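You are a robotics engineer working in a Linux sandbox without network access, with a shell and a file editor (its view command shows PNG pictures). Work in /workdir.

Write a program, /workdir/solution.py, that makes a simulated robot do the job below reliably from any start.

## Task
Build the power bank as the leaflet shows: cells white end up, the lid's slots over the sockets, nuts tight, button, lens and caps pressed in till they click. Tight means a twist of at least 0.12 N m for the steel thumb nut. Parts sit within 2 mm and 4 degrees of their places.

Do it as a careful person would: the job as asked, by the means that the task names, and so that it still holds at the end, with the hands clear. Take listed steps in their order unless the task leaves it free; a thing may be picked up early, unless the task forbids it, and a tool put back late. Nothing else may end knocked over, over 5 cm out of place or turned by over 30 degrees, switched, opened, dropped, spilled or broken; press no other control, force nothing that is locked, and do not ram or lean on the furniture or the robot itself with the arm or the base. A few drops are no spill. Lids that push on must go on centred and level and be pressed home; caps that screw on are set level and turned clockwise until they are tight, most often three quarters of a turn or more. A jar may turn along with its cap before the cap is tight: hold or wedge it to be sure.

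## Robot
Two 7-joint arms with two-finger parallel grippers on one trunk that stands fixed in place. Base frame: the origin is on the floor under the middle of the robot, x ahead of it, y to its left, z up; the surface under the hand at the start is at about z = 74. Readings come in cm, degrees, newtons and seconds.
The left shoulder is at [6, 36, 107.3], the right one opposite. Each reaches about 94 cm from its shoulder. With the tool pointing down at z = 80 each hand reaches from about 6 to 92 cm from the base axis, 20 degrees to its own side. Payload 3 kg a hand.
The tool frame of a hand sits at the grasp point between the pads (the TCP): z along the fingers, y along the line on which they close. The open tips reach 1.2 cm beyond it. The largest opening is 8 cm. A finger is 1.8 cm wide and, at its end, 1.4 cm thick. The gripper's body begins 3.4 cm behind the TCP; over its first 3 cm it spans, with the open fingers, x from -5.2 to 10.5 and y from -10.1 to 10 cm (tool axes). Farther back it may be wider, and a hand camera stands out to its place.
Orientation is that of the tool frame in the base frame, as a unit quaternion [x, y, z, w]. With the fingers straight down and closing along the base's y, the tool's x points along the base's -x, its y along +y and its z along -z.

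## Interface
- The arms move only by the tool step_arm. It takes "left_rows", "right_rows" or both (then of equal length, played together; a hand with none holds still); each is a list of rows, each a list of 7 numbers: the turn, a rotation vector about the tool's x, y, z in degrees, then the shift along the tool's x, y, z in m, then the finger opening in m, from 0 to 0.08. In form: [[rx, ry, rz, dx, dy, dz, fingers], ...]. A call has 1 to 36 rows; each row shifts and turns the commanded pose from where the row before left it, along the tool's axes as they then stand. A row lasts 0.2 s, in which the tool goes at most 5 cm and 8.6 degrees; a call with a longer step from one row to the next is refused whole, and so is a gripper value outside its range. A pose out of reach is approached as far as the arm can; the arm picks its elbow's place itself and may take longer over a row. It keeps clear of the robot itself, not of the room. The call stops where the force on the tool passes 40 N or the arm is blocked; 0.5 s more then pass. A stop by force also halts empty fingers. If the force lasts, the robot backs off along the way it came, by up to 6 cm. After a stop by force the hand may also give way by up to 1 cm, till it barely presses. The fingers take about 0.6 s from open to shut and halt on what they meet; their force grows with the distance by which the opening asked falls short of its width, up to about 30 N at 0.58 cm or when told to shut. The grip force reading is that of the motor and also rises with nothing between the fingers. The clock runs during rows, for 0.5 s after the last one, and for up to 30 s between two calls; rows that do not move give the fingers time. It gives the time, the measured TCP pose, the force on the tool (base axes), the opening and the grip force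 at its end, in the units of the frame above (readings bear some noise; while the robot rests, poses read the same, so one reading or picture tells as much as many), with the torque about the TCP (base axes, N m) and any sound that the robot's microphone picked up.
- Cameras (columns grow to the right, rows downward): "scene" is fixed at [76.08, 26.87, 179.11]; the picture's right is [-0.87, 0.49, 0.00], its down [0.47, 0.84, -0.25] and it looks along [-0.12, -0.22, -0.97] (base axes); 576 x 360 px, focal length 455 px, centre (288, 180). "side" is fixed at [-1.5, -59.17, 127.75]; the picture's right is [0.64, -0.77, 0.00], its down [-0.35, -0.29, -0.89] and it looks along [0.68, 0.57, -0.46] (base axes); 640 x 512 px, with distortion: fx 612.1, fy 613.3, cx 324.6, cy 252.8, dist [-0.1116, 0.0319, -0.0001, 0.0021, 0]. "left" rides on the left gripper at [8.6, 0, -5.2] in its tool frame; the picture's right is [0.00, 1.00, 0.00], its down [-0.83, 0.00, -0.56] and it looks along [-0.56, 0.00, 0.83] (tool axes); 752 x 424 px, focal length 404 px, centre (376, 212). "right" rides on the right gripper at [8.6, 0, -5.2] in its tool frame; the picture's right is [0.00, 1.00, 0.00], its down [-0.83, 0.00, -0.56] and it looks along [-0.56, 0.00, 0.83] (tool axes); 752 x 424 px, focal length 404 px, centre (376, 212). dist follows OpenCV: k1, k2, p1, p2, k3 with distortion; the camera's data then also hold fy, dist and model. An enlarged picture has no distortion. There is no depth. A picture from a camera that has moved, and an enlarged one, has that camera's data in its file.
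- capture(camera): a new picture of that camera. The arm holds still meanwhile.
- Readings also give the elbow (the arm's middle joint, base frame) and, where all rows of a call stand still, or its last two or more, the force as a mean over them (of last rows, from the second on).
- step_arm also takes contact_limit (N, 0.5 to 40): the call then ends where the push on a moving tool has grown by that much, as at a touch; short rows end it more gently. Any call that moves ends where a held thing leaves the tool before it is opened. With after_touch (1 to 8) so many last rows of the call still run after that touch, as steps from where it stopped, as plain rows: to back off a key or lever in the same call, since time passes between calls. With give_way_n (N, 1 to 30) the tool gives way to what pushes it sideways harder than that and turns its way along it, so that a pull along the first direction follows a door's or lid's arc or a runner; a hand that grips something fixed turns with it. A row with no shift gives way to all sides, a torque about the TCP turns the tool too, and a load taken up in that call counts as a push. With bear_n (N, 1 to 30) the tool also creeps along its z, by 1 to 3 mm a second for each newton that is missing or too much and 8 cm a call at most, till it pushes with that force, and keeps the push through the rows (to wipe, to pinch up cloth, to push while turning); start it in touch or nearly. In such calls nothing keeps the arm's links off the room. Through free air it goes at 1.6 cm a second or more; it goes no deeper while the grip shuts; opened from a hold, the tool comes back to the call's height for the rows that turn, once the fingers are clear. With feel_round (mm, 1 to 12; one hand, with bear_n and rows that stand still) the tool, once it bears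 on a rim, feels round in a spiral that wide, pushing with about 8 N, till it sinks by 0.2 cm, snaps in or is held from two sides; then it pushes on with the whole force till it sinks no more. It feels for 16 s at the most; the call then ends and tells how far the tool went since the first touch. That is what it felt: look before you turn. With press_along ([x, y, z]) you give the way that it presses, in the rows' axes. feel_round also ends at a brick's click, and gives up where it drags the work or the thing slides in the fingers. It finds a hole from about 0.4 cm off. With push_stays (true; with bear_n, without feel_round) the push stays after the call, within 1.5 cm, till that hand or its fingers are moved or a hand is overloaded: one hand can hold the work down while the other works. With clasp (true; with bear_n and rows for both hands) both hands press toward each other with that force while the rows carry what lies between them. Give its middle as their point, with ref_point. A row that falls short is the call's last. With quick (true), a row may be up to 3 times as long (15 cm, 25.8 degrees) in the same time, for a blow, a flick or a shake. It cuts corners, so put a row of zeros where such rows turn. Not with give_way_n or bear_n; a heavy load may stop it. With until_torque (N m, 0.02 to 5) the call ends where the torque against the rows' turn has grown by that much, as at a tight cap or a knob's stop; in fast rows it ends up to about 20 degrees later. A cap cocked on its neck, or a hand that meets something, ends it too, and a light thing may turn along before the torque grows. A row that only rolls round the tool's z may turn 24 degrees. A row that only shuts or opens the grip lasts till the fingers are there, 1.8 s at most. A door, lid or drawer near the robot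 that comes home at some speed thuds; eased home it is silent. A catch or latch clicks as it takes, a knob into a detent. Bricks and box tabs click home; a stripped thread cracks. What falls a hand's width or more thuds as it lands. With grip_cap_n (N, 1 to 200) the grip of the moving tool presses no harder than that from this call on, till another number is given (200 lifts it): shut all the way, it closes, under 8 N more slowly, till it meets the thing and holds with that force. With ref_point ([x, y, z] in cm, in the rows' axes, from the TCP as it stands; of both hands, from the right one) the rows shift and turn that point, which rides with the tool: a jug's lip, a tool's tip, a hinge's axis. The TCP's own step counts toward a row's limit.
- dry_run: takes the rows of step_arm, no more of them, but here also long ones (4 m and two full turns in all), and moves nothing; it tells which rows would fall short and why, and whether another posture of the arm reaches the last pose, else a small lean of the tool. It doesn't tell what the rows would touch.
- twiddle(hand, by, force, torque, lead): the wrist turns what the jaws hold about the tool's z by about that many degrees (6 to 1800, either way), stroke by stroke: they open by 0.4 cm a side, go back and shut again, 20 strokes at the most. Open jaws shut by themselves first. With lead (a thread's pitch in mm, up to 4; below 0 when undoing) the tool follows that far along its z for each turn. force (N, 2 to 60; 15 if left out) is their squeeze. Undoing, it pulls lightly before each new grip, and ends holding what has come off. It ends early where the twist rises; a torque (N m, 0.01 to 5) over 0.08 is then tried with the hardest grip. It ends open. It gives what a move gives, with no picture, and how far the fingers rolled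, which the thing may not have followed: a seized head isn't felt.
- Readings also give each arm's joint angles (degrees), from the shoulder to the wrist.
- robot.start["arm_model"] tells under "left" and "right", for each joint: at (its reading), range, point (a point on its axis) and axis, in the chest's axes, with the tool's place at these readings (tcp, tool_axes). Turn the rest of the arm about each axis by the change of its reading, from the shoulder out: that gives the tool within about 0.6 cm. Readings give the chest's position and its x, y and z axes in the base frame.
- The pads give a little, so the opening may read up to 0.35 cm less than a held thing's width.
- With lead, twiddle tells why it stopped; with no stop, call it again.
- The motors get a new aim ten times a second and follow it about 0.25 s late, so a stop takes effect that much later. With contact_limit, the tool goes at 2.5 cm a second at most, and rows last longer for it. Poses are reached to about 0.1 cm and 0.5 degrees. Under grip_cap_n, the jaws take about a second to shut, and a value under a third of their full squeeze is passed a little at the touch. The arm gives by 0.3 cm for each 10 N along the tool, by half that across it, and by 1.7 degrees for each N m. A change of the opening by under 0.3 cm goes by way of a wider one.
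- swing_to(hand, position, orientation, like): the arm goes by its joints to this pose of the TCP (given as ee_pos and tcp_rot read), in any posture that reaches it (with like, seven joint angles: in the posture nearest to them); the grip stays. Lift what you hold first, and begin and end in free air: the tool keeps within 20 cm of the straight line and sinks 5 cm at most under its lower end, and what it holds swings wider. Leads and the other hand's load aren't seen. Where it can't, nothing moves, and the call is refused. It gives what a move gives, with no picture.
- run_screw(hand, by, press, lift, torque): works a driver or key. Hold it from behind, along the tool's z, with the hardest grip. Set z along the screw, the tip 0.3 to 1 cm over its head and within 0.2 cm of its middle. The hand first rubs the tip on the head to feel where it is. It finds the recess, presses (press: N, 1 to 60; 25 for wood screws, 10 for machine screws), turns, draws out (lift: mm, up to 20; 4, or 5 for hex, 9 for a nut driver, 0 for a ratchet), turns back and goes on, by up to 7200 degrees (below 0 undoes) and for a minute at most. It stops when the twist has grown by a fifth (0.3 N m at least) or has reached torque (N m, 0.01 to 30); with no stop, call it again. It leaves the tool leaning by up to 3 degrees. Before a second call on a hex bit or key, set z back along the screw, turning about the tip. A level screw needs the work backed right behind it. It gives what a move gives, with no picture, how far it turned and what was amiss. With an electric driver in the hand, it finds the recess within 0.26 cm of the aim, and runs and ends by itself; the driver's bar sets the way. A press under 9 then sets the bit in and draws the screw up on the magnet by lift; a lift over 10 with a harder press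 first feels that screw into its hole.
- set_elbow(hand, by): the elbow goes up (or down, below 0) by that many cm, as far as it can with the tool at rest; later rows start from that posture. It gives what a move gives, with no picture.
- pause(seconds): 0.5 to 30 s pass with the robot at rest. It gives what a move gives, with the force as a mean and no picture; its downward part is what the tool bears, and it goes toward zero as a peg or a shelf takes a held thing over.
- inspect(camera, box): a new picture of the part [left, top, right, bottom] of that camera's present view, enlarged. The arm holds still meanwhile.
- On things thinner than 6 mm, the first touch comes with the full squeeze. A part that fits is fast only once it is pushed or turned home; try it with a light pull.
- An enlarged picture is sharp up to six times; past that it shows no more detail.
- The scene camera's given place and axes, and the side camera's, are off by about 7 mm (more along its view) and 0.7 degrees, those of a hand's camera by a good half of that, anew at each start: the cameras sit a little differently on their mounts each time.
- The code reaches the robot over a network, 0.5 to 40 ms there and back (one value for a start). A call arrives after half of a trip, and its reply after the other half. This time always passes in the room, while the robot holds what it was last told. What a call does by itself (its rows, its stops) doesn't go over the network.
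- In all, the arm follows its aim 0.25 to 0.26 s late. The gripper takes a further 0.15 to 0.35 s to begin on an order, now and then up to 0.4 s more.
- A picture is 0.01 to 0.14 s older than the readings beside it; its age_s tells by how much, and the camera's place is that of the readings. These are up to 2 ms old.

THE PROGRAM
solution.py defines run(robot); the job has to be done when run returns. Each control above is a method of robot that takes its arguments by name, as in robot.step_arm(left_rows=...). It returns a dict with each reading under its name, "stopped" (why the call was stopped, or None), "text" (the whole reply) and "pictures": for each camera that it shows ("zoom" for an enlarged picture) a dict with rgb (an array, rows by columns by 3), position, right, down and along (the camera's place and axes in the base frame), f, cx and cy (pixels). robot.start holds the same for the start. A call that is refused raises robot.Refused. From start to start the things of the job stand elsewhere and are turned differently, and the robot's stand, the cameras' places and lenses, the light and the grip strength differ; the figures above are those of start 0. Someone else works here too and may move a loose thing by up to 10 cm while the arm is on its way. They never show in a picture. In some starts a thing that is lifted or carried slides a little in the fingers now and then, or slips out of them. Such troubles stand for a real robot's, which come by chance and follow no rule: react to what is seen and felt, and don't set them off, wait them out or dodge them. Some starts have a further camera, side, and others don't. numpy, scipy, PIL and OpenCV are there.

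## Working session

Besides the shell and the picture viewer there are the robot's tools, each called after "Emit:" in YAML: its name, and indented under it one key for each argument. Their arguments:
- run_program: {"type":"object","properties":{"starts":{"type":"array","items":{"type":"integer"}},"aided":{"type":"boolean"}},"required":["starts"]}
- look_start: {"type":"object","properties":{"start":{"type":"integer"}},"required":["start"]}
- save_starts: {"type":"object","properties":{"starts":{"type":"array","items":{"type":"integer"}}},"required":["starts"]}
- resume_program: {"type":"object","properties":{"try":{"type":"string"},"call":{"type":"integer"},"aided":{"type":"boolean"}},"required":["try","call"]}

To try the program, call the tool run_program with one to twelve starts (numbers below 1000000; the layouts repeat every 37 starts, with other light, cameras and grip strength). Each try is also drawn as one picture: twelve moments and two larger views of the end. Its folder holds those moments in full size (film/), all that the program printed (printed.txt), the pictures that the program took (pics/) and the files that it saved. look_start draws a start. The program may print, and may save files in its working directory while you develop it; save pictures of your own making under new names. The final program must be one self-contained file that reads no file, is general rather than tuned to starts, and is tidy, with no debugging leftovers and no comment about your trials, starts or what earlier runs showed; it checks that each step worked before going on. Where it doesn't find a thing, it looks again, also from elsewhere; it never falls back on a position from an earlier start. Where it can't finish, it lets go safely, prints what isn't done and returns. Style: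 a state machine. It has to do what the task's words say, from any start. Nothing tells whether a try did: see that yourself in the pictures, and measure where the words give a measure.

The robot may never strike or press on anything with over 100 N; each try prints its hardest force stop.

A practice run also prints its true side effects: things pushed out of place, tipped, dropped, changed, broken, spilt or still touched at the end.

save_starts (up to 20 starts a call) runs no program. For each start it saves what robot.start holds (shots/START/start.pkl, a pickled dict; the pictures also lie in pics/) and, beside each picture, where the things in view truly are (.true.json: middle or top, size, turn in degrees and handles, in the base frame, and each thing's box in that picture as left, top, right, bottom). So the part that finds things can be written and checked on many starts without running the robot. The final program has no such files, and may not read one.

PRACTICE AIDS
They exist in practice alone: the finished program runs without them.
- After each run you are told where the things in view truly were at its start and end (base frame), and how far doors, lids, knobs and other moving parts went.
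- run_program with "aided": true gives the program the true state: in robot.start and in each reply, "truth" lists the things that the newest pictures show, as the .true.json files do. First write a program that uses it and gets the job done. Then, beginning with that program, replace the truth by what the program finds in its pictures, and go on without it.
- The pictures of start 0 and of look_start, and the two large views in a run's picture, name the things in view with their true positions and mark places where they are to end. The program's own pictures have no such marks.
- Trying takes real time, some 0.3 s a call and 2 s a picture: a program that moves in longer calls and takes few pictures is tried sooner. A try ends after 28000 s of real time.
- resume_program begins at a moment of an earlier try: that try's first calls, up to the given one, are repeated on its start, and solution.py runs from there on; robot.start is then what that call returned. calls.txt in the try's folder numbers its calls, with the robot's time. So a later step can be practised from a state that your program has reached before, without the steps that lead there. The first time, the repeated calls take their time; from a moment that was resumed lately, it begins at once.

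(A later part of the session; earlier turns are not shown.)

```bash
cd /workdir; cat src/j_looking.py; cat dev/dbg.py; cat dev/xl.py
```

```text
# ----------------------------------------------------------------------------------------------
# Moving about over the table, and looking at it
# ----------------------------------------------------------------------------------------------

SURVEY_STOPS = [(47, 19, -29), (65, 17, -29), (83, 17, -28)]     # x, and y for the left and the right camera
SURVEY_SHIFTS = [(0, 0), (-4, 7), (5, -9), (-4, -6), (3, 12)]
CALIBRATION_VIEWS = [(175, 80, 27, 5), (90, 56, 27, 0), (0, 56, 28, 11), (0, 35, 32, 0), (-45, 56, 27, 0)]
SWING_SAG = 5.0
SLIDES = (0.0, 0.35, -0.35, 0.7, 1.05, 1.4, 1.75, 2.1)      # how far a part may have slid out of the fingers
SWIVELS = [shift(0.4), shift(-0.4), *(shift(0, 0, dz) @ turn(EY, sign * pitch)
                                      for pitch in (8, 17, 28, 42) for dz in (0, 0.5) for sign in (1, -1))]


class Setback(Exception):
    """Something didn't go as planned."""


class Rethink(Setback):
    """No harm is done, but the plan doesn't hold: an arm can't reach a pose, or a part lies otherwise than was thought."""


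class Workplace:
    def __init__(self, robot):
        self.rig = Rig(robot)
        self.bench = None
        self.held = None
        self.headroom = 0.0         # grows when a hand meets something on its way
        self.looks = Counter()      # how often each sort of look was taken, so that the next is from elsewhere

    def crossing_height(self, hand, goal):
        """The height at which a hand, and what it holds, can cross over to the goal."""
        relief = table_relief(self.bench.things() if self.bench else [])
        own, floor = finger_points(0.0, MAX_OPENING)[::5], CLEAR_HEIGHT
        if self.held and self.held.hand is hand:
            own, floor = np.vstack([own, apply(inverse(self.held.hold.grip), self.held.kind.shape.skin)]), LOW_HEIGHT
        start, end = (placed(pose, (*pose[:2, 3], floor)) for pose in (hand.aim, goal))
        return self.headroom + floor + max(relief.shortfall(np.vstack([body_points(hand, pose), apply(pose, own)]), floor)
                                           for pose in [start, *hand.line(start, end, pace=3, degrees=15)])

    def travel(self, hand, goal, *beyond, opening=None):
        """Takes a hand up, across and down to the goal, if it reaches that and the poses beyond."""
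        def way():
            return at_least(hand.aim, height), at_least(goal, height), goal

        def swing(via):
            return (start[2, 3] > hand.aim[2, 3] + 0.1 and hand.move(start, pace=pace, rest=0)) or hand.swing(via)

        pace = 3 if self.held and self.held.hand is hand else 4.8
        height, stopped = self.crossing_height(hand, goal), None
        start, end = (at_least(pose, height + SWING_SAG) for pose in (hand.aim, goal))
        if (via := hand.past_tangle([start, *hand.line(start, end)])) is not None:
            stopped = swing(via)
        if not stopped and not hand.can_go(*way(), *beyond):
            stopped = goal[0, 3] < MEETING_POINT[0] + 10 and swing(end)     # only where there is room for another posture
            if not stopped and not hand.can_go(*way(), *beyond):
                last = [goal, *beyond][-1]
                trouble = Rethink if hand.reaches(last) else Setback
                hand.barred.append(last)
                raise trouble(f"the {hand.name} hand doesn't get to {last[:3, 3].round()}")
        if stopped := stopped or hand.move(*way(), rest=2, pace=pace, opening=opening):
            self.headroom = min(self.headroom + 3 * ("force" in stopped), 9)
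            raise Setback(f"the {hand.name} hand was stopped on its way: {stopped}")

    def park(self, hand):
        home = pointing((42, 48 * hand.side, 108))
        if distance(hand.aim[:3, 3], home[:3, 3]) > 1:
            self.travel(hand, home)

    def photograph_table(self):
        """Pictures of the whole table from above, as (hand, wide view, its four quarters enlarged)."""
        dx, dy = SURVEY_SHIFTS[self.looks["survey"] % len(SURVEY_SHIFTS)]
        self.looks["survey"] += 1
        pictures = []
        for x, *ys in SURVEY_STOPS:
            ways = {}
            for hand, y in zip(self.rig.hands, ys):
                hand.opening = MAX_OPENING
                goal = hand.seeing((x + dx, y + dy, TABLE), 46, tipped(0, 34.3), 180)
                ways[hand] = hand.way(at_least(hand.aim, 110), goal) + [goal] * 2
            self.rig.play(ways)
            for hand in self.rig.hands:
                size = hand.picture_size
                corners = [size * (a, b) for a in (0, 0.44) for b in (0, 0.44)]
                pictures.append((hand, hand.picture(), [hand.picture(np.r_[c, c + 0.56 * size]) for c in corners]))
        return pictures

    def calibrate_camera(self, hand, base):
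        """Finds a camera's true mount from views of the base. Returns the base's pose, or None if they don't agree."""
        def viewpoint(lean, azimuth, elevation, away, aside):
            yaw, target = -hand.side * azimuth, apply(base, (0, 0, 3)) + aside * hand.side * EY
            direction = leaning(tipped(hand.heading(target), lean))[:3, :3] @ tipped(yaw, 56 - elevation)
            return hand.seeing(target, away, direction, yaw)

        self.park(self.rig.other(hand))
        views, swerve = [], 20 * (self.looks[hand] % 3)
        self.looks[hand] += 1
        for azimuth, *rest in CALIBRATION_VIEWS:
            for lean, more in itertools.product((0, 12, 24), (0, 15, -15, 30, -30)):
                if hand.reaches(pose := viewpoint(lean, azimuth - swerve * np.sign(azimuth) + more, *rest)):
                    with suppress(Rethink):
                        self.travel(hand, pose, opening=4)
                        views.append(hand.zoom(apply(base, BASE.skin), 1.0))
                        break
        if len(views) < 4:
            return None
        fingers = [(hand.picture(np.tile(hand.picture_size, 2) * (0.266, 0.533, 0.734, 1)), finger_edges(hand.width))]
        base, mount = rough_mount(views, BASE, base, hand.mount)
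        base, mount = fit_mount(views, fingers, BASE, base, STANDING, mount, 0.2)
        if support(views, BASE, base) < 0.5:
            return None
        hand.mount = mount
        return base

    def viewpoints(self, part, things):
        """A free hand and two poses from which its camera sees a part well among these things, from different sides."""
        relief, options = table_relief(things), []
        offset = 11 * self.looks["close"] % 30
        self.looks["close"] += 1
        for hand, lean, yaw in itertools.product(self.rig.hands, (0, 15, 30), range(offset, 360, 30)):
            pose = at_least(hand.seeing(part.middle, 24 + 0.2 * lean, tipped(hand.heading(part.middle), lean), yaw), CLEAR_HEIGHT + 1.5)
            if hand.reaches(pose) and relief.intrusion(body_points(hand, pose), 2) < -2:
                eye = (pose @ hand.mount)[:3, 3]
                cost = (part.hidden(eye, things) + 0.004 * abs(angle_between(eye - part.middle, EZ) - 36)
                        + 0.004 * abs(hand.stretch(pose) - 52) + 0.0005 * abs(hand.roll(pose))
                        + 0.001 * distance(pose[:3, 3], hand.aim[:3, 3]))
                options.append((cost, hand, pose, eye - part.middle))
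        if not options:
            return None, []
        _, hand, first, sight = min(options, key=lambda option: option[0])
        second = min((option for option in options if option[1] is hand),
                     key=lambda option: option[0] + 0.02 * abs(angle_between(option[3], sight) - 47))[2]
        return hand, [first, second]

    def close_views(self, part, alias=None):
        """Two enlarged pictures of a part. `alias` stands for the same thing among the bench's loose parts."""
        hand, poses = self.viewpoints(part, self.bench.things(but=alias or part))
        views = []
        for pose in poses:
            self.park(self.rig.other(hand))
            self.travel(hand, pose, opening=MAX_OPENING)
            views.append(hand.zoom(part.skin, 1.2 + part.leeway))
            views[-1].balance(self.bench.things())
        return views

    def still_held(self):
        """Whether the held part is in the fingers, as far as they can tell."""
        return not self.rig.drops and self.held.hand.width > 0.5 * self.held.hold.width - 0.15

    def fits_in_hand(self, *helpers):
        """Fits the held part, either way round, where it is thought to be and then as it may have slid. Yields (support, pose)."""
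        hand, part, shape = self.held.hand, self.held.part, self.held.kind.shape
        if not self.still_held():
            raise Setback(f"the {part.kind.name} has left the {hand.name} hand")
        views = [camera.zoom(part.skin, 0.9) for camera in (hand, *helpers)]
        screens, pads = [(finger_solids(hand.width), hand.pose)], hand.pose @ shift(0, 0, 0.6)
        axis = self.held.hold.grip[2, :3] * math.copysign(1, self.held.hold.grip[2, 2])
        ways = [EZ, axis] if 0.5 < axis[2] < 0.99 else [EZ]
        changes = [shift(*slide * way) for slide in SLIDES for way in ways[:2 if slide else 1]] + SWIVELS
        guesses = [(pads @ change, [0.15, 0.04, 0.2, 2, 5, 2], 0.25) for change in changes]
        ends = [(0.0, part.pose)] + [(0.03, part.pose @ turn(EZ, 180))] * (part.kind.symmetry == 360)
        for moved, spread, reach in [(pads, [0.03, 0.03, 0.03, 0.7, 0.7, 0.7], 0.06), *guesses]:
            fits = [(doubt, fit_pose(views, shape, moved @ inverse(pads) @ pose, spread, reach, screens, about=moved))
                    for doubt, pose in ends]
            yield max(((all_round_support(views, shape, pose, screens) - doubt, pose) for doubt, pose in fits), key=lambda fit: fit[0])

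    def has_slid(self):
        """Whether the hand's own camera shows the held part elsewhere than it is thought to be."""
        fits = self.fits_in_hand()
        as_thought, pose = next(fits)
        return (as_thought < 0.4 or turn_between(pose, self.held.part.pose) > 90
                or (as_thought < 0.78 and any(score > as_thought + 0.2 for score, _ in fits)))

    def measure_hold(self, helper):
        """Measures with both hands' cameras how the held part sits in the fingers. Returns whether it could."""
        held, best = self.held, (0.45, None)
        for fit in itertools.islice(self.fits_in_hand(helper), 1, None):
            best = max(best, fit, key=lambda pair: pair[0])
            if best[0] > 0.85:
                break
        if best[1] is not None:
            grip = inverse(best[1]) @ held.hand.pose
            coaxial = np.linalg.norm(grip[:2, 3]) < 0.2 and angle_between(grip[:3, 2], -EZ) < 5
            held.hold = replace(held.hold, grip=grip, seats=held.hold.seats and (coaxial or held.kind is not NUT))
        return best[1] is not None
# ---- debug wrapper ----
import io,resource,traceback,os
class Spy:
    def __init__(s,robot,n=0): s.robot=robot; s.start=robot.start; s.Refused=robot.Refused; s.n=n; s.t=robot.start.get('time_s',0)
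    def __getattr__(s,name):
        def f(**k):
            s.n+=1
            if time.time()-T0>CUT*60: raise TimeoutError('real-time cut-off')
            dropping=name=='step_arm' and inject(k)
            try: r=getattr(s.robot,name)(**k)
            except s.Refused as e: note(f'   #{s.n} {name} REFUSED {e}'); raise
            if dropping: r['stopped']='the held thing left the tool'; r['text']+='\nINJECTED left the tool'
            s.t=r.get('time_s',s.t)
            if 'truth' in r and r['truth']: s.truth=r['truth']
            if name in('capture','inspect'): return r
            txt=' | '.join(l for l in r['text'].split('\n') if l and not l.startswith(('left_','right_','chest','time_s','truth','left joints','right joints')))
            txt=txt.replace("the force on the tool changed by as much as was asked; the commanded pose now lies on the row's line, as far along as the tool got",'TOUCH')
            if name=='dry_run':
                if 'every row is in reach' not in txt: note(f'   #{s.n} dry {txt[:260]}')
                return r
            hs=[h for h in('left','right') if h+'_rows' in k or k.get('hand')==h]; o={a:b for a,b in k.items() if not a.endswith('_rows') and a!='hand'}
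            d=[]
            for h in hs:
                H=getattr(JOB.rig,h); p=np.array(r[h+'_ee_pos'])
                d.append(f"{h[0].upper()}{len(k.get(h+'_rows',[]))} {p[0]:.2f},{p[1]:.2f},{p[2]-74:.2f} err{(p-H.aim[:3,3]).round(2)} F{np.round(r.get(h+'_mean force',r[h+'_ft_force']),1)} w{r[h+'_width']} q{','.join(str(round(a)) for a in r[h+'_joint angles'])}")
            note(f"   #{s.n} {s.t:.0f}s {name[:4]} {' '.join(d)} {o or ''} {txt[:300]}")
            return r
        return f
T0=time.time(); CUT=40; DROPS={}; TODO=[]
def startno(): return int(os.getcwd().split('start')[-1]) if 'start' in os.getcwd() else 0
def inject(k):
    """TODO: list of (step index, state, share of the way)"""
    J=JOB
    if not J.held or not J.steps: return False
    key=J.held.hand.name+'_rows'; rows=k.get(key,[])
    for item in TODO:
        if item[0]==STEPS.index(J.step) and J.now in item[1] and len(rows)>=8 and 'contact_limit' not in k:
            flat_=[i for i in range(len(rows))]; n=max(1,min(int(item[2]*len(rows)),len(rows)-1,29)); TODO.remove(item)
            wide=min(J.held.hand.width+.7,8)/100; more=(rows[n:n+3]+[[0]*7]*3)[:3]
            k[key]=rows[:n]+[[*r[:6],wide] for r in more]+[[0,0,0,0,0,0,0]]*4; return True
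    return False
def note(*a):
    with open('log.txt','a') as f: print(*a,file=f)
def globs():
    g={f'k{i}':k for i,k in enumerate(KINDS)}; g.update({f's{i}':k.shape for i,k in enumerate(KINDS)}); g.update({f'step{i}':s for i,s in enumerate(STEPS)})
    g.update(BASE=BASE,TRAY=TRAY,RACK=RACK,LEAFLET=LEAFLET); return g
def snap(J,state):
    ids={id(v):k for k,v in globs().items()}; ids.update({id(J.rig):'rig',id(J.rig.left):'left',id(J.rig.right):'right'})
    class P(pickle.Pickler):
        def persistent_id(s,o):
            if isinstance(o,type) and o.__name__ in globals() and globals()[o.__name__] is o and o.__module__==Job.__module__: return 'class:'+o.__name__
            return ids.get(id(o))
        def reducer_override(s,o):
            if type(o).__module__==Job.__module__ and not isinstance(o,type):
                return (object.__new__,(type(o),),o.__dict__)
            return NotImplemented
    b=io.BytesIO(); d={k:v for k,v in J.__dict__.items() if k not in('rig','pictures','trouble') and not callable(v)}
    P(b).dump(dict(job=d,hands={h.name:{k:v for k,v in h.__dict__.items() if k!='rig'} for h in J.rig.hands}))
    with open('states.pkl','ab') as f: pickle.dump((J.rig.robot.n,state,b.getvalue()),f)
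def unsnap(J,blob):
    g=globs(); g.update(rig=J.rig,left=J.rig.left,right=J.rig.right)
    class U(pickle.Unpickler):
        def persistent_load(s,k): return globals()[k[6:]] if k.startswith('class:') else g[k]
    d=U(io.BytesIO(blob)).load(); J.__dict__.update(d['job'])
    for h in J.rig.hands: h.__dict__.update(d['hands'][h.name])
def stream(path):
    with open(path,'rb') as f:
        while True:
            try: yield pickle.load(f)
            except EOFError: return
def shot(tag,views,kind,before,after,score):
    vs=[dict(view=1,png=cv2.imencode('.jpg',v.rgb,[1,96,cv2.IMWRITE_JPEG_SAMPLING_FACTOR,cv2.IMWRITE_JPEG_SAMPLING_FACTOR_444])[1].tobytes(),f=v.f,cx=v.centre[0]+.5,cy=v.centre[1]+.5,tool=v.tool,mount=inverse(v.tool)@v.pose,width=getattr(v,'width',8)) for v in views]
    with open('looks.pkl','ab') as f: pickle.dump(dict(n=JOB.rig.robot.n,tag=tag,views=vs,kind=kind.name,before=before,after=after,score=score),f)
    note(f"  look#{JOB.rig.robot.n} {tag} {kind.name} score {score:.2f} moved",None if after is None else np.r_[after[:3,3]-before[:3,3],untwist(after@inverse(before))[3:]].round(2))
RECENT=[]
_pic2=Hand.picture
def _picture2(self,box=None):
    v=_pic2(self,box); RECENT.append(v); del RECENT[:-4]; return v
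Hand.picture=_picture2
def pmode(p):
    u=p.pose[2,:3]; k=np.abs(u).argmax(); return ('+-'[int(u[k]<0)]+'xyz'[k])+('' if abs(u[k])>.997 else f'~{math.degrees(math.acos(abs(u[k]))):.0f}')
def mdesc(m): return f"{m.name}{m.hand.name[0].upper()}t{angle_between(m.tool[:3,2],-EZ):.0f}y{tool_yaw(m.tool):.0f}o{m.opening:.2f}^{m.rise:.2f}c{m.cost:.1f}"
_route=next_route
def next_route(*a,**k):
    r=_route(*a,**k); note('  route',r and (r[0].part.kind.name,pmode(r[0].part),r[0].part.middle.round(2)),r and ' > '.join(map(mdesc,r))); return r
def run(robot):
    global JOB
    n=0
    if RESUME:
        n,sname,blob=[x for x in stream(f'/workdir/{RESUME[0]}/states.pkl') if x[0]==RESUME[1]][RESUME[2] if len(RESUME)>2 else -1]
        fake=dict(f=403.7,cx=376,cy=212,rgb=np.zeros((424,752,3))); robot.start['pictures']=dict(left=fake,right=fake)
    J=JOB=Job(Spy(robot,n)); events=[]
    if RESUME:
        unsnap(J,blob)
        for h in J.rig.hands: h.read(robot.start)
    if not RESUME and (keepsteps:=PART.get(int(os.getcwd().split('start')[-1]) if 'start' in os.getcwd() else 0,PART.get(None))):
        J.steps=[STEPS[k] for k in keepsteps]; ts0=J.take_stock
    instrument(J); TODO.extend(DROPS.get(startno(),DROPS.get(None,[]))); J.now=''
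    def wrapstate(name):
        f=getattr(J,name)
        def g():
            kn=J.step.kind.name if J.steps else ''
            note(f"== #{J.rig.robot.n} {J.rig.robot.t:.0f}s cpu{time.process_time():.0f} {name} {kn}({STEPS.index(J.step) if J.steps else 20})")
            J.now=name
            if name in SNAPS: snap(J,name)
            try: return f()
            except Setback as e:
                note('!! SETBACK',e); events.append(f'#{J.rig.robot.n} {str(e)[:75]}')
                if SKIP and 'no way' in str(e) and J.step.kind.small and not J.held: J.steps.pop(0); return J.choose
                raise
            except J.rig.robot.Refused as e: events.append(f'#{J.rig.robot.n} refused {e}'); raise
        g.__name__=name; setattr(J,name,g)
    for name in STATES:
        if hasattr(J,name): wrapstate(name)
    if RESUME: J.survey,first=getattr(J,sname),J.survey; old=J.survey; J.survey=lambda:(setattr(J,'survey',first),old)[1]
    try: J.run()
    except Exception: print(traceback.format_exc()[-900:])
    try: judge(robot)
    except Exception: print(traceback.format_exc()[-300:])
    print(f'{J.rig.robot.t:.0f}s calls {J.rig.robot.n} cpu {time.process_time():.0f} MB {resource.getrusage(0).ru_maxrss//1000}',*events[:8],sep='; ')
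def judge(robot):
    T=robot.capture(camera='scene').get('truth')
    if not T or JOB.steps: return
    keep('end',T); D=JOB.bench.base; out=[]; h=JOB.rig.right; top=apply(JOB.datum,(0,0,10.1))
    JOB.travel(h,h.seeing(top,24,tipped(0,0),180) if h.reaches(h.seeing(top,24,tipped(0,0),180)) else h.seeing(top,24,tipped(30,15),30))
    h.zoom(apply(JOB.datum,[(x,y,10.1) for x in(-2,2) for y in(-2,2)]),1.); keep('endview',RECENT[-1]); T2=getattr(JOB.rig.robot,'truth',[]); JOB.park(h)
    T=T+[t for t in T2 if t['name'] not in [u['name'] for u in T]]
    for nm,kind in(('power button',BUTTON),('torch lens',LENS),('dust cap',CAP),('steel thumb nut',NUT),('power bank lid',LID),('lithium cell',CELL),('upright charging board',CHARGER),('contact bar',BAR),('socket board',SOCKET_BOARD),('aluminium sleeve',SLEEVE)):
        for t in T:
            if t['name']==nm:
                off=min((apply(inverse(D),t['centre'])-s.place-kind.middle for s in STEPS if s.kind is kind),key=np.linalg.norm)
                bad=np.linalg.norm(off)>.19 or t['tilt']>3
                if bad or kind in PLUGS: out.append(f"{kind.name[:3]}{'!' if bad else ''}"+','.join(str(round(10*x)) for x in off)+(f"t{t['tilt']}" if t['tilt'] else ''))
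    print('judge',*out)
STATES='survey calibrate take_stock choose examine plan pick measure hand_over put_down drag carry enter go_back tighten press check find_lid recover let_go give_up finish report'.split()
SNAPS={'choose','plan','press','tighten','check','recover','finish','enter','measure'}
def instrument(J):
    ts,hs,mh,fih,hov,inp=J.take_stock,J.has_slid,J.measure_hold,J.fits_in_hand,J.hover,J.in_place; F=[]
    def take_stock():
        J.surveys=getattr(J,'surveys',0)+1; keep('out' if J.surveys==1 else f'out{J.rig.robot.n}',dict(truth=J.rig.robot.start.get('truth'),survey=[dict(hand=h.name,full=w,tiles=t) for h,w,t in J.pictures],cal={h.name:dict(mount=h.mount,base=J.datum) for h in J.rig.hands}))
        s=ts(); B=J.bench; note('  stock',' '.join(f'{p.kind.name[:4]}{pmode(p)}@{p.middle[0]:.1f},{p.middle[1]:.1f}:{p.score:.2f}' for p in B.loose),'missing',[k.name for k in KINDS if B.missing(k)]); return s
    J.take_stock=take_stock
    def fits(*h):
        F.clear()
        for f in fih(*h): F.append(f); yield f
    J.fits_in_hand=fits
    def has_slid():
        held=J.held; r=hs(); b=max(F,key=lambda f:f[0]); shot('hand',RECENT[-1:],held.kind,held.part.pose,b[1],b[0]); note(f'  as thought {F[0][0]:.2f}','SLID' if r else ''); return r
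    J.has_slid=has_slid
    def measure_hold(helper):
        held=J.held; before=held.part.pose; r=mh(helper); b=max(F,key=lambda f:f[0]); shot('two',RECENT[-2:],held.kind,before,b[1],b[0]); pads=held.hand.pose@shift(0,0,.6)
        note(f'  as thought {F[0][0]:.2f}',r,'in tool',untwist(inverse(pads)@held.part.pose@inverse(before)@pads).round(2)); return r
    J.measure_hold=measure_hold
    global fit_part
    _fp=fit_part
    def hover():
        global fit_part
        def fp(views,kind,guess,*a,**k):
            r=_fp(views,kind,guess,*a,**k); shot('hover',views,kind,guess,r.pose,r.score); return r
        fit_part=fp
        try: return hov()
        finally: fit_part=_fp
    J.hover=hover
    def in_place(views,target,*a,**k):
        r=inp(views,target,*a,**k); shot('place',views,target.kind,target.pose,r and r.pose,r.score if r else 0); return r
    J.in_place=in_place
    _rep=Bench.replace
    def replace(B,suspect,part):
        shot('examine',VIEWS[0] if VIEWS else [],part.kind if part else suspect.kind,suspect.pose,part and part.pose,part.score if part else 0); return _rep(B,suspect,part)
    Bench.replace=replace
    _id=Bench.identify; VIEWS=[]
    def identify(B,views,suspect):
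        r=_id(B,views,suspect); VIEWS[:]=[list(views)]; note(f'  identify {len(views)} views {suspect.kind.name}@{suspect.middle.round(1)} s{suspect.score:.2f} -> {r.kind.name}{pmode(r)}@{r.middle.round(1)} {r.score:.2f} col {colour_match(views,r,B.things(but=suspect)):.2f}'); return r
    Bench.identify=identify
RESUME=None; SKIP=False; PART={}
# ---- development helpers (not part of the solution) ----
import pickle,time
np.set_printoptions(precision=3,suppress=True,linewidth=170)
def keep(name,obj):
    def slim(o):
        if isinstance(o,View):
            return dict(view=1,png=cv2.imencode('.png',o.rgb)[1].tobytes(),f=o.f,cx=o.centre[0]+.5,cy=o.centre[1]+.5,tool=o.tool,mount=inverse(o.tool)@o.pose,width=getattr(o,'width',None))
        if isinstance(o,dict): return {k:slim(v) for k,v in o.items()}
        if isinstance(o,(list,tuple)): return [slim(v) for v in o]
        return o
    pickle.dump(slim(obj),open(name+'.pkl','wb'))
_pic=Hand.picture
def _picture(self,box=None):
    v=_pic(self,box); v.width=self.width; return v
Hand.picture=_picture
def said(rig):
    skip=('left_','right_','chest','time_s','truth','left joints','right joints')
    return ' | '.join(l for l in rig.reply['text'].split('\n') if l and not l.startswith(skip))
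def rig0(robot):
    if 'left' not in robot.start.get('pictures',{}):
        fake=dict(f=403.7,cx=376,cy=212,rgb=np.zeros((424,752,3)))
        robot.start['pictures']=dict(left=fake,right=fake)
    rig=Rig(robot); N=rig.left.mount
    rig.right.mount=N@twist([-0.319,-0.071,0.2,0.181,0.167,-0.225]); rig.left.mount=N@twist([-0.211,-0.194,-0.187,-0.015,-0.189,0.022])
    return rig
BASE0=flat(69.003,5.005,74.0,-90.02)
def lift(p,dz): return shift(0,0,dz)@p
def at_z(p,z): return placed(p,np.r_[p[:2,3],z])
def travel(h,goal,z=96,**k):
    z=max(z,goal[2,3]); return h.move(at_z(h.aim,max(z,h.aim[2,3])),at_z(goal,z),goal,**k)
def err(h,goal=None): 
    g=h.aim if goal is None else goal; return np.r_[h.pose[:3,3]-g[:3,3],untwist(h.pose@inverse(g))[3:]]
def log(h,tag,goal=None): print(tag,'z',round(h.pose[2,3]-TABLE,2),'err',err(h,goal).round(2),'F',h.force.round(1),'w',h.width,'gf',h.rig.reply[h.name+'_gripper_force'],'t',h.rig.reply['time_s'],said(h.rig))
def grip(yaw,tip): return pointing((0,0,tip+FINGER_TIP),-EZ,yaw)
OUT={}
def xpick(h,shape,P,g,wide,tag,spread=[.3,.3,.05,1,1,3],cap=15,rnd=False):
    travel(h,lift(P@g,5),opening=wide,rest=2)
    v=h.zoom(apply(P,shape.skin),.6); Q=fit_pose([v],shape,P,spread,.3); print(tag,'found',untwist(inverse(P)@Q),support([v],shape,Q)); OUT[tag+'_pre']=v
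    P=placed(P,Q[:3,3]) if rnd else Q
    goal=P@g
    h.move(lift(goal,.8),pace=2); s=h.move(goal,pace=.4,contact_limit=5); log(h,'at')
    h.move(opening=0,rest=1,grip_cap_n=cap); log(h,'shut')
    g=inverse(P)@h.pose; g[1,3]=0 if abs(g[1,1])>.9 else g[1,3]
    h.move(lift(h.aim,2),pace=1); 
    return g
def xinhand(h,shape,g,tag,spread=[.2,.1,.1,2,2,2]):
    P=h.pose@inverse(g); v=h.zoom(apply(P,shape.skin),.4); OUT[tag+'_in']=v
    Q=fit_pose([v],shape,P,spread,.2); print(tag,'in hand',untwist(inverse(P)@Q),support([v],shape,Q)); OUT[tag+'_inpose']=Q
    return inverse(Q)@h.pose
def xput(h,shape,S,g,tag,entry,release,wide,limit=4,spread=[.2,.1,.1,2,2,2]):
    travel(h,lift(S@g,entry+1.5),rest=2,pace=3,z=max(96,(S@g)[2,3]+entry+2))
    g=xinhand(h,shape,g,tag,spread); goal=S@g
    h.move(lift(goal,entry+.5),pace=1); h.move(lift(goal,entry+.2),pace=.2); log(h,'near')
    s=h.move(lift(goal,release),pace=0.15 if entry-release<2 else .3,contact_limit=limit); log(h,'down',goal)
    if wide is not None:
        h.move(opening=wide,rest=3); h.move(lift(h.aim,4),pace=1.5,rest=2); xcheck(h,shape,S,tag)
    return g
def xcheck(h,shape,S,tag):
    v=h.zoom(apply(S,shape.skin),.6); OUT[tag+'_seat']=v
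    Q=fit_pose([v],shape,S,[.15,.15,.3,1,1,1],.3); print(tag,'seated',untwist(inverse(S)@Q),support([v],shape,Q))
def park(h): travel(h,pointing((42,38*h.side,108)),z=102)
_said=said
def said(rig): return _said(rig).replace('the force on the tool changed by as much as was asked; the commanded pose now lies on the row\'s line, as far along as the tool got','TOUCH')
def truthof(rig,name,near):
    t=[t for t in rig.reply.get('truth',[]) if name in t['name']] if isinstance(rig.reply.get('truth'),list) else [t for t in rig.reply['truth']['things'] if name in t['name']]
    return min(t,key=lambda t:distance(t['centre'][:2],near[:2]))
def xget(h,name,shape,P,g,wide,tag,**k):
    for attempt in range(4):
        travel(h,lift(P@g,5),opening=wide,rest=2)
        try:
            t=truthof(h.rig,name,P[:3,3])
            if distance(t['centre'][:2],P[:2,3])>.25: print('moved',t); P=flat(*t['centre'][:2],P[2,3],yaw_of(P)+wrap(t['yaw']-yaw_of(P),180))
        except Exception as e: print('no truth',e)
        G=xpick(h,shape,P,g,wide,tag,**k); w=h.width
        s=h.move(lift(h.aim,3),pace=2,rest=3); log(h,'lifted')
        if h.width>.5*w and w>.05: return G
    raise RuntimeError('lost')
```

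```bash
cd /workdir; ls runs | tail -8; ls runs/053* | head -20; grep -h "identify" runs/05*/*/log.txt runs/04[5-9]*/*/log.txt 2>/dev/null | awk '{print}' | grep -E " 0\.[6-9][0-9] col 0\.[012]" | head -60
```

```text
053_start335
053_start336
053_start337
053_start338
053_start339
053_start340
053_start341
053_start342
runs/053_start335:
calls.txt
end.pkl
endview.pkl
film
film.png
log.txt
looks.pkl
out.pkl
out1024.pkl
out560.pkl
out653.pkl
out721.pkl
out892.pkl
pics
printed.txt
solution.py
states.pkl

runs/053_start336:
```

```bash
cd /workdir; cat src/f_kinds.py; cat dev/lg dev/ev
```

```text
# ----------------------------------------------------------------------------------------------
# The kinds of part: how each looks, how it can lie and how it can be held
# ----------------------------------------------------------------------------------------------

UPRIGHT, INVERTED, ON_SIDE, KEELED, ON_END = np.eye(4), turn(EX, 180), turn(EX, 90), turn(EX, 56), turn(EY, 90)
SLIGHT_TILTS = (0, 7, -7, 15, -15)
TILTS = (*SLIGHT_TILTS, 28, -28, 40, -40)
STEEP_TILTS = (56, -56, 72, -72, 90, -90)


@dataclass(eq=False)
class Hold:
    grip: np.ndarray        # the tool's pose in the part's frame
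    width: float
    cost: float
    seats: bool = False     # whether the part may be put in its place from this hold
    lay: np.ndarray = None  # given for a rough hold: the way in which the part lay

    @property
    def rough(self):
        """Whether the part may have turned in the fingers, so that it can only be set down again."""
        return self.lay is not None


def holds(tips, width, tilt=0, spin=0, cost=0.0, seats=False):
    """The fingertips' middle at a point, closing along y (before the spin), tilted from straight down.

    There are two such holds, with the camera on either side.
    """
    grip = turn(EZ, spin) @ shift(*tips) @ turn(EY, -tilt) @ DOWN @ shift(0, 0, -FINGER_TIP)
    return [Hold(grip @ turn(EZ, roll), width, cost, seats) for roll in (0, 180)]


def from_above(lowest, width, tilts=(0,), along=0.0, cost=0.0, seats=(0,), spin=0):
    """Holds in which the fingers reach down to a height. Tilted pads are set so that their lower corner grips."""
    found = []
    for tilt in tilts:
        angle = abs(tilt)
        corner = FINGER_HALF_WIDTH * math.cos(math.radians(angle))
        forward = min(0.015 * angle, corner) if angle <= 45 else corner + 0.45 * (angle - 45) / 45
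        found += holds((along + math.copysign(forward, tilt), 0, lowest + FINGER_HALF_WIDTH * math.sin(math.radians(angle))),
                       width, tilt, spin, cost + min(angle, 45) / 25 + abs(along) / 4, tilt in seats)
    return found


def from_below(highest, width, tilts=(0,), along=0.0, cost=0.0, spin=0):
    return [Hold(INVERTED @ hold.grip, width, hold.cost)
            for hold in from_above(-highest, width, tilts, along, cost, spin=spin)]


def by_the_neck(length, width, cost=0.0, spin=0):
    """Holds on the narrow lower end of a nut or a plug. From the side, a pad's edge may catch the head instead."""
    return [hold for tilts, along, risk in ((TILTS, 0, 0), (STEEP_TILTS, 0, 8), ((0,), 0.35, 0.2), ((0,), -0.35, 0.2))
            for hold in from_below(length - 0.1 - 0.005 * risk, width, tilts, along, cost + risk, spin)]


def by_the_head(lowest, width, seats=TILTS, cost=0.0, spin=0):
    """Holds on the wide upper end. The shallow ones leave more room for another hand."""
    shallow = from_above(lowest + 0.2, width, (0, 28, -28, 40, -40), 0, cost + 1.5, (), spin)
    return shallow + [hold for tilts, along in ((TILTS + STEEP_TILTS, 0), ((0,), 0.35), ((0,), -0.35))
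                      for hold in from_above(lowest, width, tilts, along, cost + abs(along), seats, spin)]


def charger_holds():
    """Pinches on the charging board's edges, and spans across its face."""
    def turned(rotation, found):
        return [replace(hold, grip=shift(0, 0, 3) @ rotation @ hold.grip, seats=False) for hold in found]

    slants = (0, 15, -15, 28, -28)
    found = [hold for along in (0, 1.2, -1.2) for hold in from_above(5.28, 0.15, slants, along, abs(along), slants)]
    for angle, along in itertools.product((90, 180), (0, 1.7, -1.7)):
        found += turned(turn(EY, angle), from_above(2.15, 0.15, (0, 28, -28, 50, -50), along, 0.5))
    for (angle, width), along in itertools.product(((0, 6.0), (90, 5.78)), (0, 1.9, -1.9)):
        found += turned(turn(EY, angle) @ ON_SIDE, from_above(-0.38, width, (0, 15, -15), along, 0.5 + angle / 90))
    return found


@dataclass(eq=False)
class Kind:
    name: str
    shape: Shape
    count: int
    colour: tuple           # Lab
    colour_spread: tuple
    symmetry: int           # the least turn about its z after which it is the same
    rests: list             # the ways in which it can lie
    parks: list             # those in which it stays when it is put down
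    holds: list
    reversible: bool = False    # whether it is the same upside down

    @property
    def middle(self):
        return self.shape.ball[0]

    @cached_property
    def extent(self):
        return np.ptp(self.shape.skin, axis=0)

    @cached_property
    def size(self):
        return float(self.extent.max())

    @cached_property
    def breadth(self):
        return self.size if self.small else float(self.extent[:2].min())

    @property
    def small(self):
        return self.size < 2

    @cached_property
    def broad(self):
        return np.median(self.extent) > 3

    @cached_property
    def turns(self):
        turns = [turn(EZ, angle) for angle in range(0, 360, self.symmetry)]
        return turns + [self.end_for_end @ t for t in turns if self.reversible]

    @cached_property
    def end_for_end(self):
        return shift(0, 0, 2 * self.middle[2]) @ INVERTED

    @cached_property
    def mistakes(self):
        """The turns that change it, though they leave its outline much the same."""
        skin, found = self.shape.skin, [UPRIGHT]
        pivot = shift(*self.middle[:2], skin[:, 2].mean())
        for rotation in [] if self.small else Rotation.create_group("O").as_matrix():
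            turned = pivot @ frame((0, 0, 0), rotation[:, 2], rotation[:, 0]) @ inverse(pivot)
            alike = np.abs(np.ptp(apply(turned, skin), axis=0) - self.extent).max() < 0.3
            if alike and all(turn_between(known @ t, turned) > 1 for known in found for t in self.turns):
                found.append(turned)
        return found[1:]

    @cached_property
    def attitudes(self):
        """Turns spread over all the ways in which its outline can be turned, finest for the heading of a slender part."""
        step, spin_step = (15, 15) if self.small else (11.25, 12) if self.broad else (7.5, 30)
        first = ON_END if not (self.small or self.broad) and self.extent.argmax() == 0 else UPRIGHT
        return [turn(EZ, heading) @ turn(EY, pitch) @ turn(EZ, spin) @ first for pitch in np.arange(0, 181 if self.small else 91, step)
                for heading in np.linspace(0, 360, max(1, round(360 / step * math.sin(math.radians(pitch)))), endpoint=False)
                for spin in range(0, min(self.symmetry, 180), spin_step)]

    def yaws(self, rest, step):
        """The headings in which it looks different when it lies that way."""
        period = self.symmetry if abs(rest[2, 2]) > 0.999 else 360
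        return np.linspace(0, period, max(1, round(period / step)) if period > ROUND else 1, endpoint=False)

    def resting(self, rest, x, y, level, yaw=0.0):
        """The pose in which it lies that way on a level, with its middle over x and y."""
        pose = rest @ shift(*-self.middle)
        return flat(x, y, level - apply(pose, self.shape.skin)[:, 2].min(), yaw) @ pose

    def likeness(self, colours):
        return np.exp(-0.5 * (((colours - np.float32(self.colour)) / np.float32(self.colour_spread)) ** 2).sum(-1))


ROUND = 15
BOTH_WAYS, ALL_WAYS = [UPRIGHT, INVERTED], [UPRIGHT, INVERTED, ON_SIDE, KEELED]
CELL = Kind("cell", cell_shape(), 8, (50, -30, 18), (25, 10, 10), ROUND, [UPRIGHT, ON_SIDE], [UPRIGHT],
            from_above(4.8, 1.82, (*TILTS, 50, -50), seats=SLIGHT_TILTS) + from_above(5.35, 1.82, cost=0.8)
            + from_below(1.7, 1.82, TILTS, cost=0.5)
            + [hold for z in (1.0, 2.2, 3.2, 4.6, 5.5) for slant in (0, 15, -15, 30, -30, -43)
               for hold in holds((0.78 - FINGER_HALF_WIDTH * math.sin(math.radians(abs(slant))), 0, z), 1.82, 90 + slant,
                                 cost=1.0 + abs(z - 3) / 5)])
CHARGER = Kind("charging board", charger_shape(), 1, (31, 10, -29), (18, 7, 10), 180, [UPRIGHT, ON_SIDE], [], charger_holds())
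BAR = Kind("contact bar", bar_shape(), 2, (41, 42, 23), (18, 10, 9), 180, BOTH_WAYS, BOTH_WAYS,
           [hold for along in (0, 1.2, -1.2, 2.3, -2.3, 3.2, -3.2) for tilts in [(0, 14, -14, 28, -28)]
            for hold in from_above(0.15, 2.2, tilts, along) + from_below(0.72, 2.2, tilts, along)
            + from_above(0.35, 2.2, along=along, cost=0.3)]
           + [Hold(shift(0, 0, 0.43) @ ON_SIDE @ hold.grip, hold.width, hold.cost)      # as it stands on a long edge
              for along in (0, 2.3, -2.3) for hold in from_above(0.0, 0.86, (0, 28, -28), along, 3.0)])
SOCKET_BOARD = Kind("socket board", socket_board_shape(), 1, (36, -24, 11), (12, 7, 7), 360, BOTH_WAYS, [],
                    from_above(-0.6, 5.0) + from_above(0.3, 3.0, (0, 15, -15), cost=1.5, spin=90)
                    + [hold for along in (2.3, -2.3) for hold in from_below(0.6, 5.0, (0, 15, -15), along)])
SLEEVE = Kind("sleeve", sleeve_shape(), 1, (30, 0, -19), (18, 6, 8), 180, [UPRIGHT, ON_SIDE, ON_END], [UPRIGHT],
              from_above(5.6, 5.97, TILTS, seats=SLIGHT_TILTS)
              + [hold for wall, spin in ((2.9, 0), (4.7, 90)) for tilt in (*TILTS, 51, -51)
                 for hold in holds((0.018 * tilt, wall, 6.2 + 0.007 * abs(tilt)), 0.2, tilt, spin, 1.5 + abs(tilt) / 25)], reversible=True)
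LID = Kind("lid", lid_shape(), 1, (58, 0, -4), (12, 4, 4), 360, BOTH_WAYS, BOTH_WAYS,
           from_above(-0.4, 6.0) + [hold for along in (0, 2.2, -2.2) for hold in
                                    from_above(0.12, 6.0, (0, 15, -15), along, 0.6) + from_below(0.58, 6.0, along=along)])
NUT = Kind("nut", nut_shape(), 2, (72, 0, 0), (30, 5, 5), ROUND, ALL_WAYS, BOTH_WAYS,
           from_above(0.2, 1.8, TILTS) + from_above(0.55, 1.8, cost=0.3) + by_the_head(0.55, 1.8, (), 0.5)
           + by_the_neck(0.38, 1.12))
BUTTON = Kind("button", plug_shape(0.346, 0.647, 1.35, 0.6), 1, (45, 33, 42), (20, 10, 12), ROUND, ALL_WAYS, [INVERTED],
              by_the_head(0.69, 1.3) + by_the_neck(0.59, 0.69))
LENS = Kind("lens", plug_shape(0.498, 0.8, 1.5, 0.57), 1, (75, -1, 7), (22, 5, 5), ROUND, ALL_WAYS, BOTH_WAYS,
            by_the_head(0.69, 1.6) + by_the_neck(0.59, 1.0))
CAP = Kind("cap", cap_shape(), 2, (16, 0, 0), (12, 7, 7), 180, [*ALL_WAYS, ON_END], BOTH_WAYS,
           by_the_head(0.72, 0.97) + by_the_head(0.72, 1.58, cost=0.6, spin=90)
           + by_the_neck(0.637, 0.46) + by_the_neck(0.637, 1.22, 0.3, 90))
KINDS = [CELL, CHARGER, BAR, SOCKET_BOARD, SLEEVE, LID, NUT, BUTTON, LENS, CAP]
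PLUGS = [BUTTON, LENS, CAP]


@dataclass(eq=False)
class Part:
    kind: Kind
    pose: np.ndarray
    score: float = 0.0          # the share of its edges that were seen
    evidence: float = 0.0       # how many more of them than chance would give
    sure: bool = False          # whether it is known well enough to be gripped
    leeway: float = 0.0         # how much farther than usual it may be from that pose
    doomed: bool = None         # whether the finished bank would leave no room to grip it, once that is worked out

    @property
    def body(self):
        return self.kind.shape, self.pose

    @property
    def middle(self):
        return apply(self.pose, self.kind.middle)

    @property
    def skin(self):
        return apply(self.pose, self.kind.shape.skin)

    @property
    def foot(self):
        return np.r_[self.middle[:2], self.skin[:, 2].min()]

    def sits_at(self, place, height=0.17, lean=3.5):
        """Whether it has this pose, or one that is the same by its symmetry, as exactly as the job asks."""
        off = self.middle - apply(place, self.kind.middle)
        pose = min((self.pose @ t for t in self.kind.turns), key=lambda pose: turn_between(pose, place))
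        return (np.abs(off[:2]).max() < 0.135 + 0.01 * lean and -0.17 - 0.13 * self.kind.small < off[2] < height
                and angle_between(pose[:3, 2], place[:3, 2]) < lean and turn_between(pose, place) < lean + 5.5)

    def hidden(self, eye, things):
        """The share of it that these things hide from an eye."""
        points = self.skin[::1 + len(self.kind.shape.skin) // 40]
        return 1 - in_sight(points + 0.25 * EZ, eye, things, 0.2).mean()


#!/bin/bash
# lg run from to : compact log
awk -v a=$2 -v b=${3:-99999} '{if(match($0,/#[0-9]+/)){n=substr($0,RSTART+1,RLENGTH-1)+0}} n>=a&&n<=b' /workdir/runs/$1/log.txt | sed -E "s/\{.position.*\}//; s/\{.contact_limit.: ([0-9.]+)\}/cl\1/; s/; the commanded pose is now the measured one//; s/ +/ /g; s/\[ /[/g; s/array//; s/stopped in row/@row/; s/ \((left|right) hand\)//" | cut -c1-${W:-210}
#!/bin/bash
# ev run [from] [to] : only states, routes, looks, troubles
awk -v a=${2:-0} -v b=${3:-99999} '{if(match($0,/#[0-9]+/)){n=substr($0,RSTART+1,RLENGTH-1)+0}} n>=a&&n<=b' /workdir/runs/$1/log.txt | grep -E "${P:-route|look|SLID|!!|stock|heard|left the tool|REFUSED|dry|in tool|recover|measure|drag|put_down}" | sed -E "s/\{.position.*\}//; s/\{.contact_limit.: ([0-9.]+)\}/cl\1/; s/; the commanded pose is now the measured one//; s/ +/ /g; s/\[ /[/g; s/array//; s/stopped in row/@row/; s/ \((left|right) hand\)//; s/q-?[0-9]+(,-?[0-9]+){6}//; s/ cpu[0-9]+//" | cut -c1-${W:-200}
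```

```bash
cd /workdir; grep -H "identify" runs/05*/log.txt runs/04[5-9]*/log.txt 2>/dev/null | grep -E " 0\.[6-9][0-9] col 0\.[012]" | sed 's#runs/##; s#/log.txt: *identify##' | cut -c1-170 | head -60
```

```text
052_start327 2 views nut@[ 73.1 -29.6  76. ] s0.82 -> nut+z@[ 73.1 -29.6  76. ] 0.74 col 0.22
052_start327 4 views nut@[ 73.1 -29.6  76. ] s0.82 -> nut+z@[ 73.1 -29.6  76. ] 0.73 col 0.21
052_start334 2 views cell@[67.4 -6.  78.3] s0.40 -> cell+z@[67.4 -6.  78.3] 0.90 col 0.19
052_start334 2 views cell@[67.3 -6.  78.3] s0.42 -> cell+z@[67.4 -6.  78.3] 0.93 col 0.19
052_start334 4 views charging board@[69.1 -5.  78.1] s0.36 -> charging board+z~19@[69.2 -5.  78.8] 0.66 col 0.22
053_start336 4 views charging board@[69.  -5.  78.1] s0.51 -> charging board+z~33@[69.1 -4.9 79. ] 0.77 col 0.16
053_start336 2 views charging board@[69.  -5.1 78.1] s0.43 -> charging board+z~39@[69.3 -4.8 79.4] 0.66 col 0.20
053_start336 4 views charging board@[69.  -5.1 78.1] s0.43 -> charging board+z~33@[69.1 -4.8 79. ] 0.80 col 0.17
053_start337 2 views charging board@[69.   4.9 78.1] s0.51 -> charging board+z~25@[68.8  4.7 78.9] 0.86 col 0.22
053_start337 4 views charging board@[68.3  4.6 79.6] s0.32 -> charging board+z~25@[68.8  4.7 78.9] 0.66 col 0.20
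053_start337 2 views charging board@[69.   5.  78.1] s0.43 -> charging board+z~25@[68.8  4.6 79. ] 0.81 col 0.17
053_start338 2 views nut@[ 79.5 -36.4  76. ] s0.72 -> nut+z@[ 79.5 -36.4  76. ] 0.98 col 0.22
053_start338 2 views sleeve@[ 38.4 -12.2  77. ] s0.50 -> sleeve+y@[ 38.4 -12.1  76.9] 0.79 col 0.24
```

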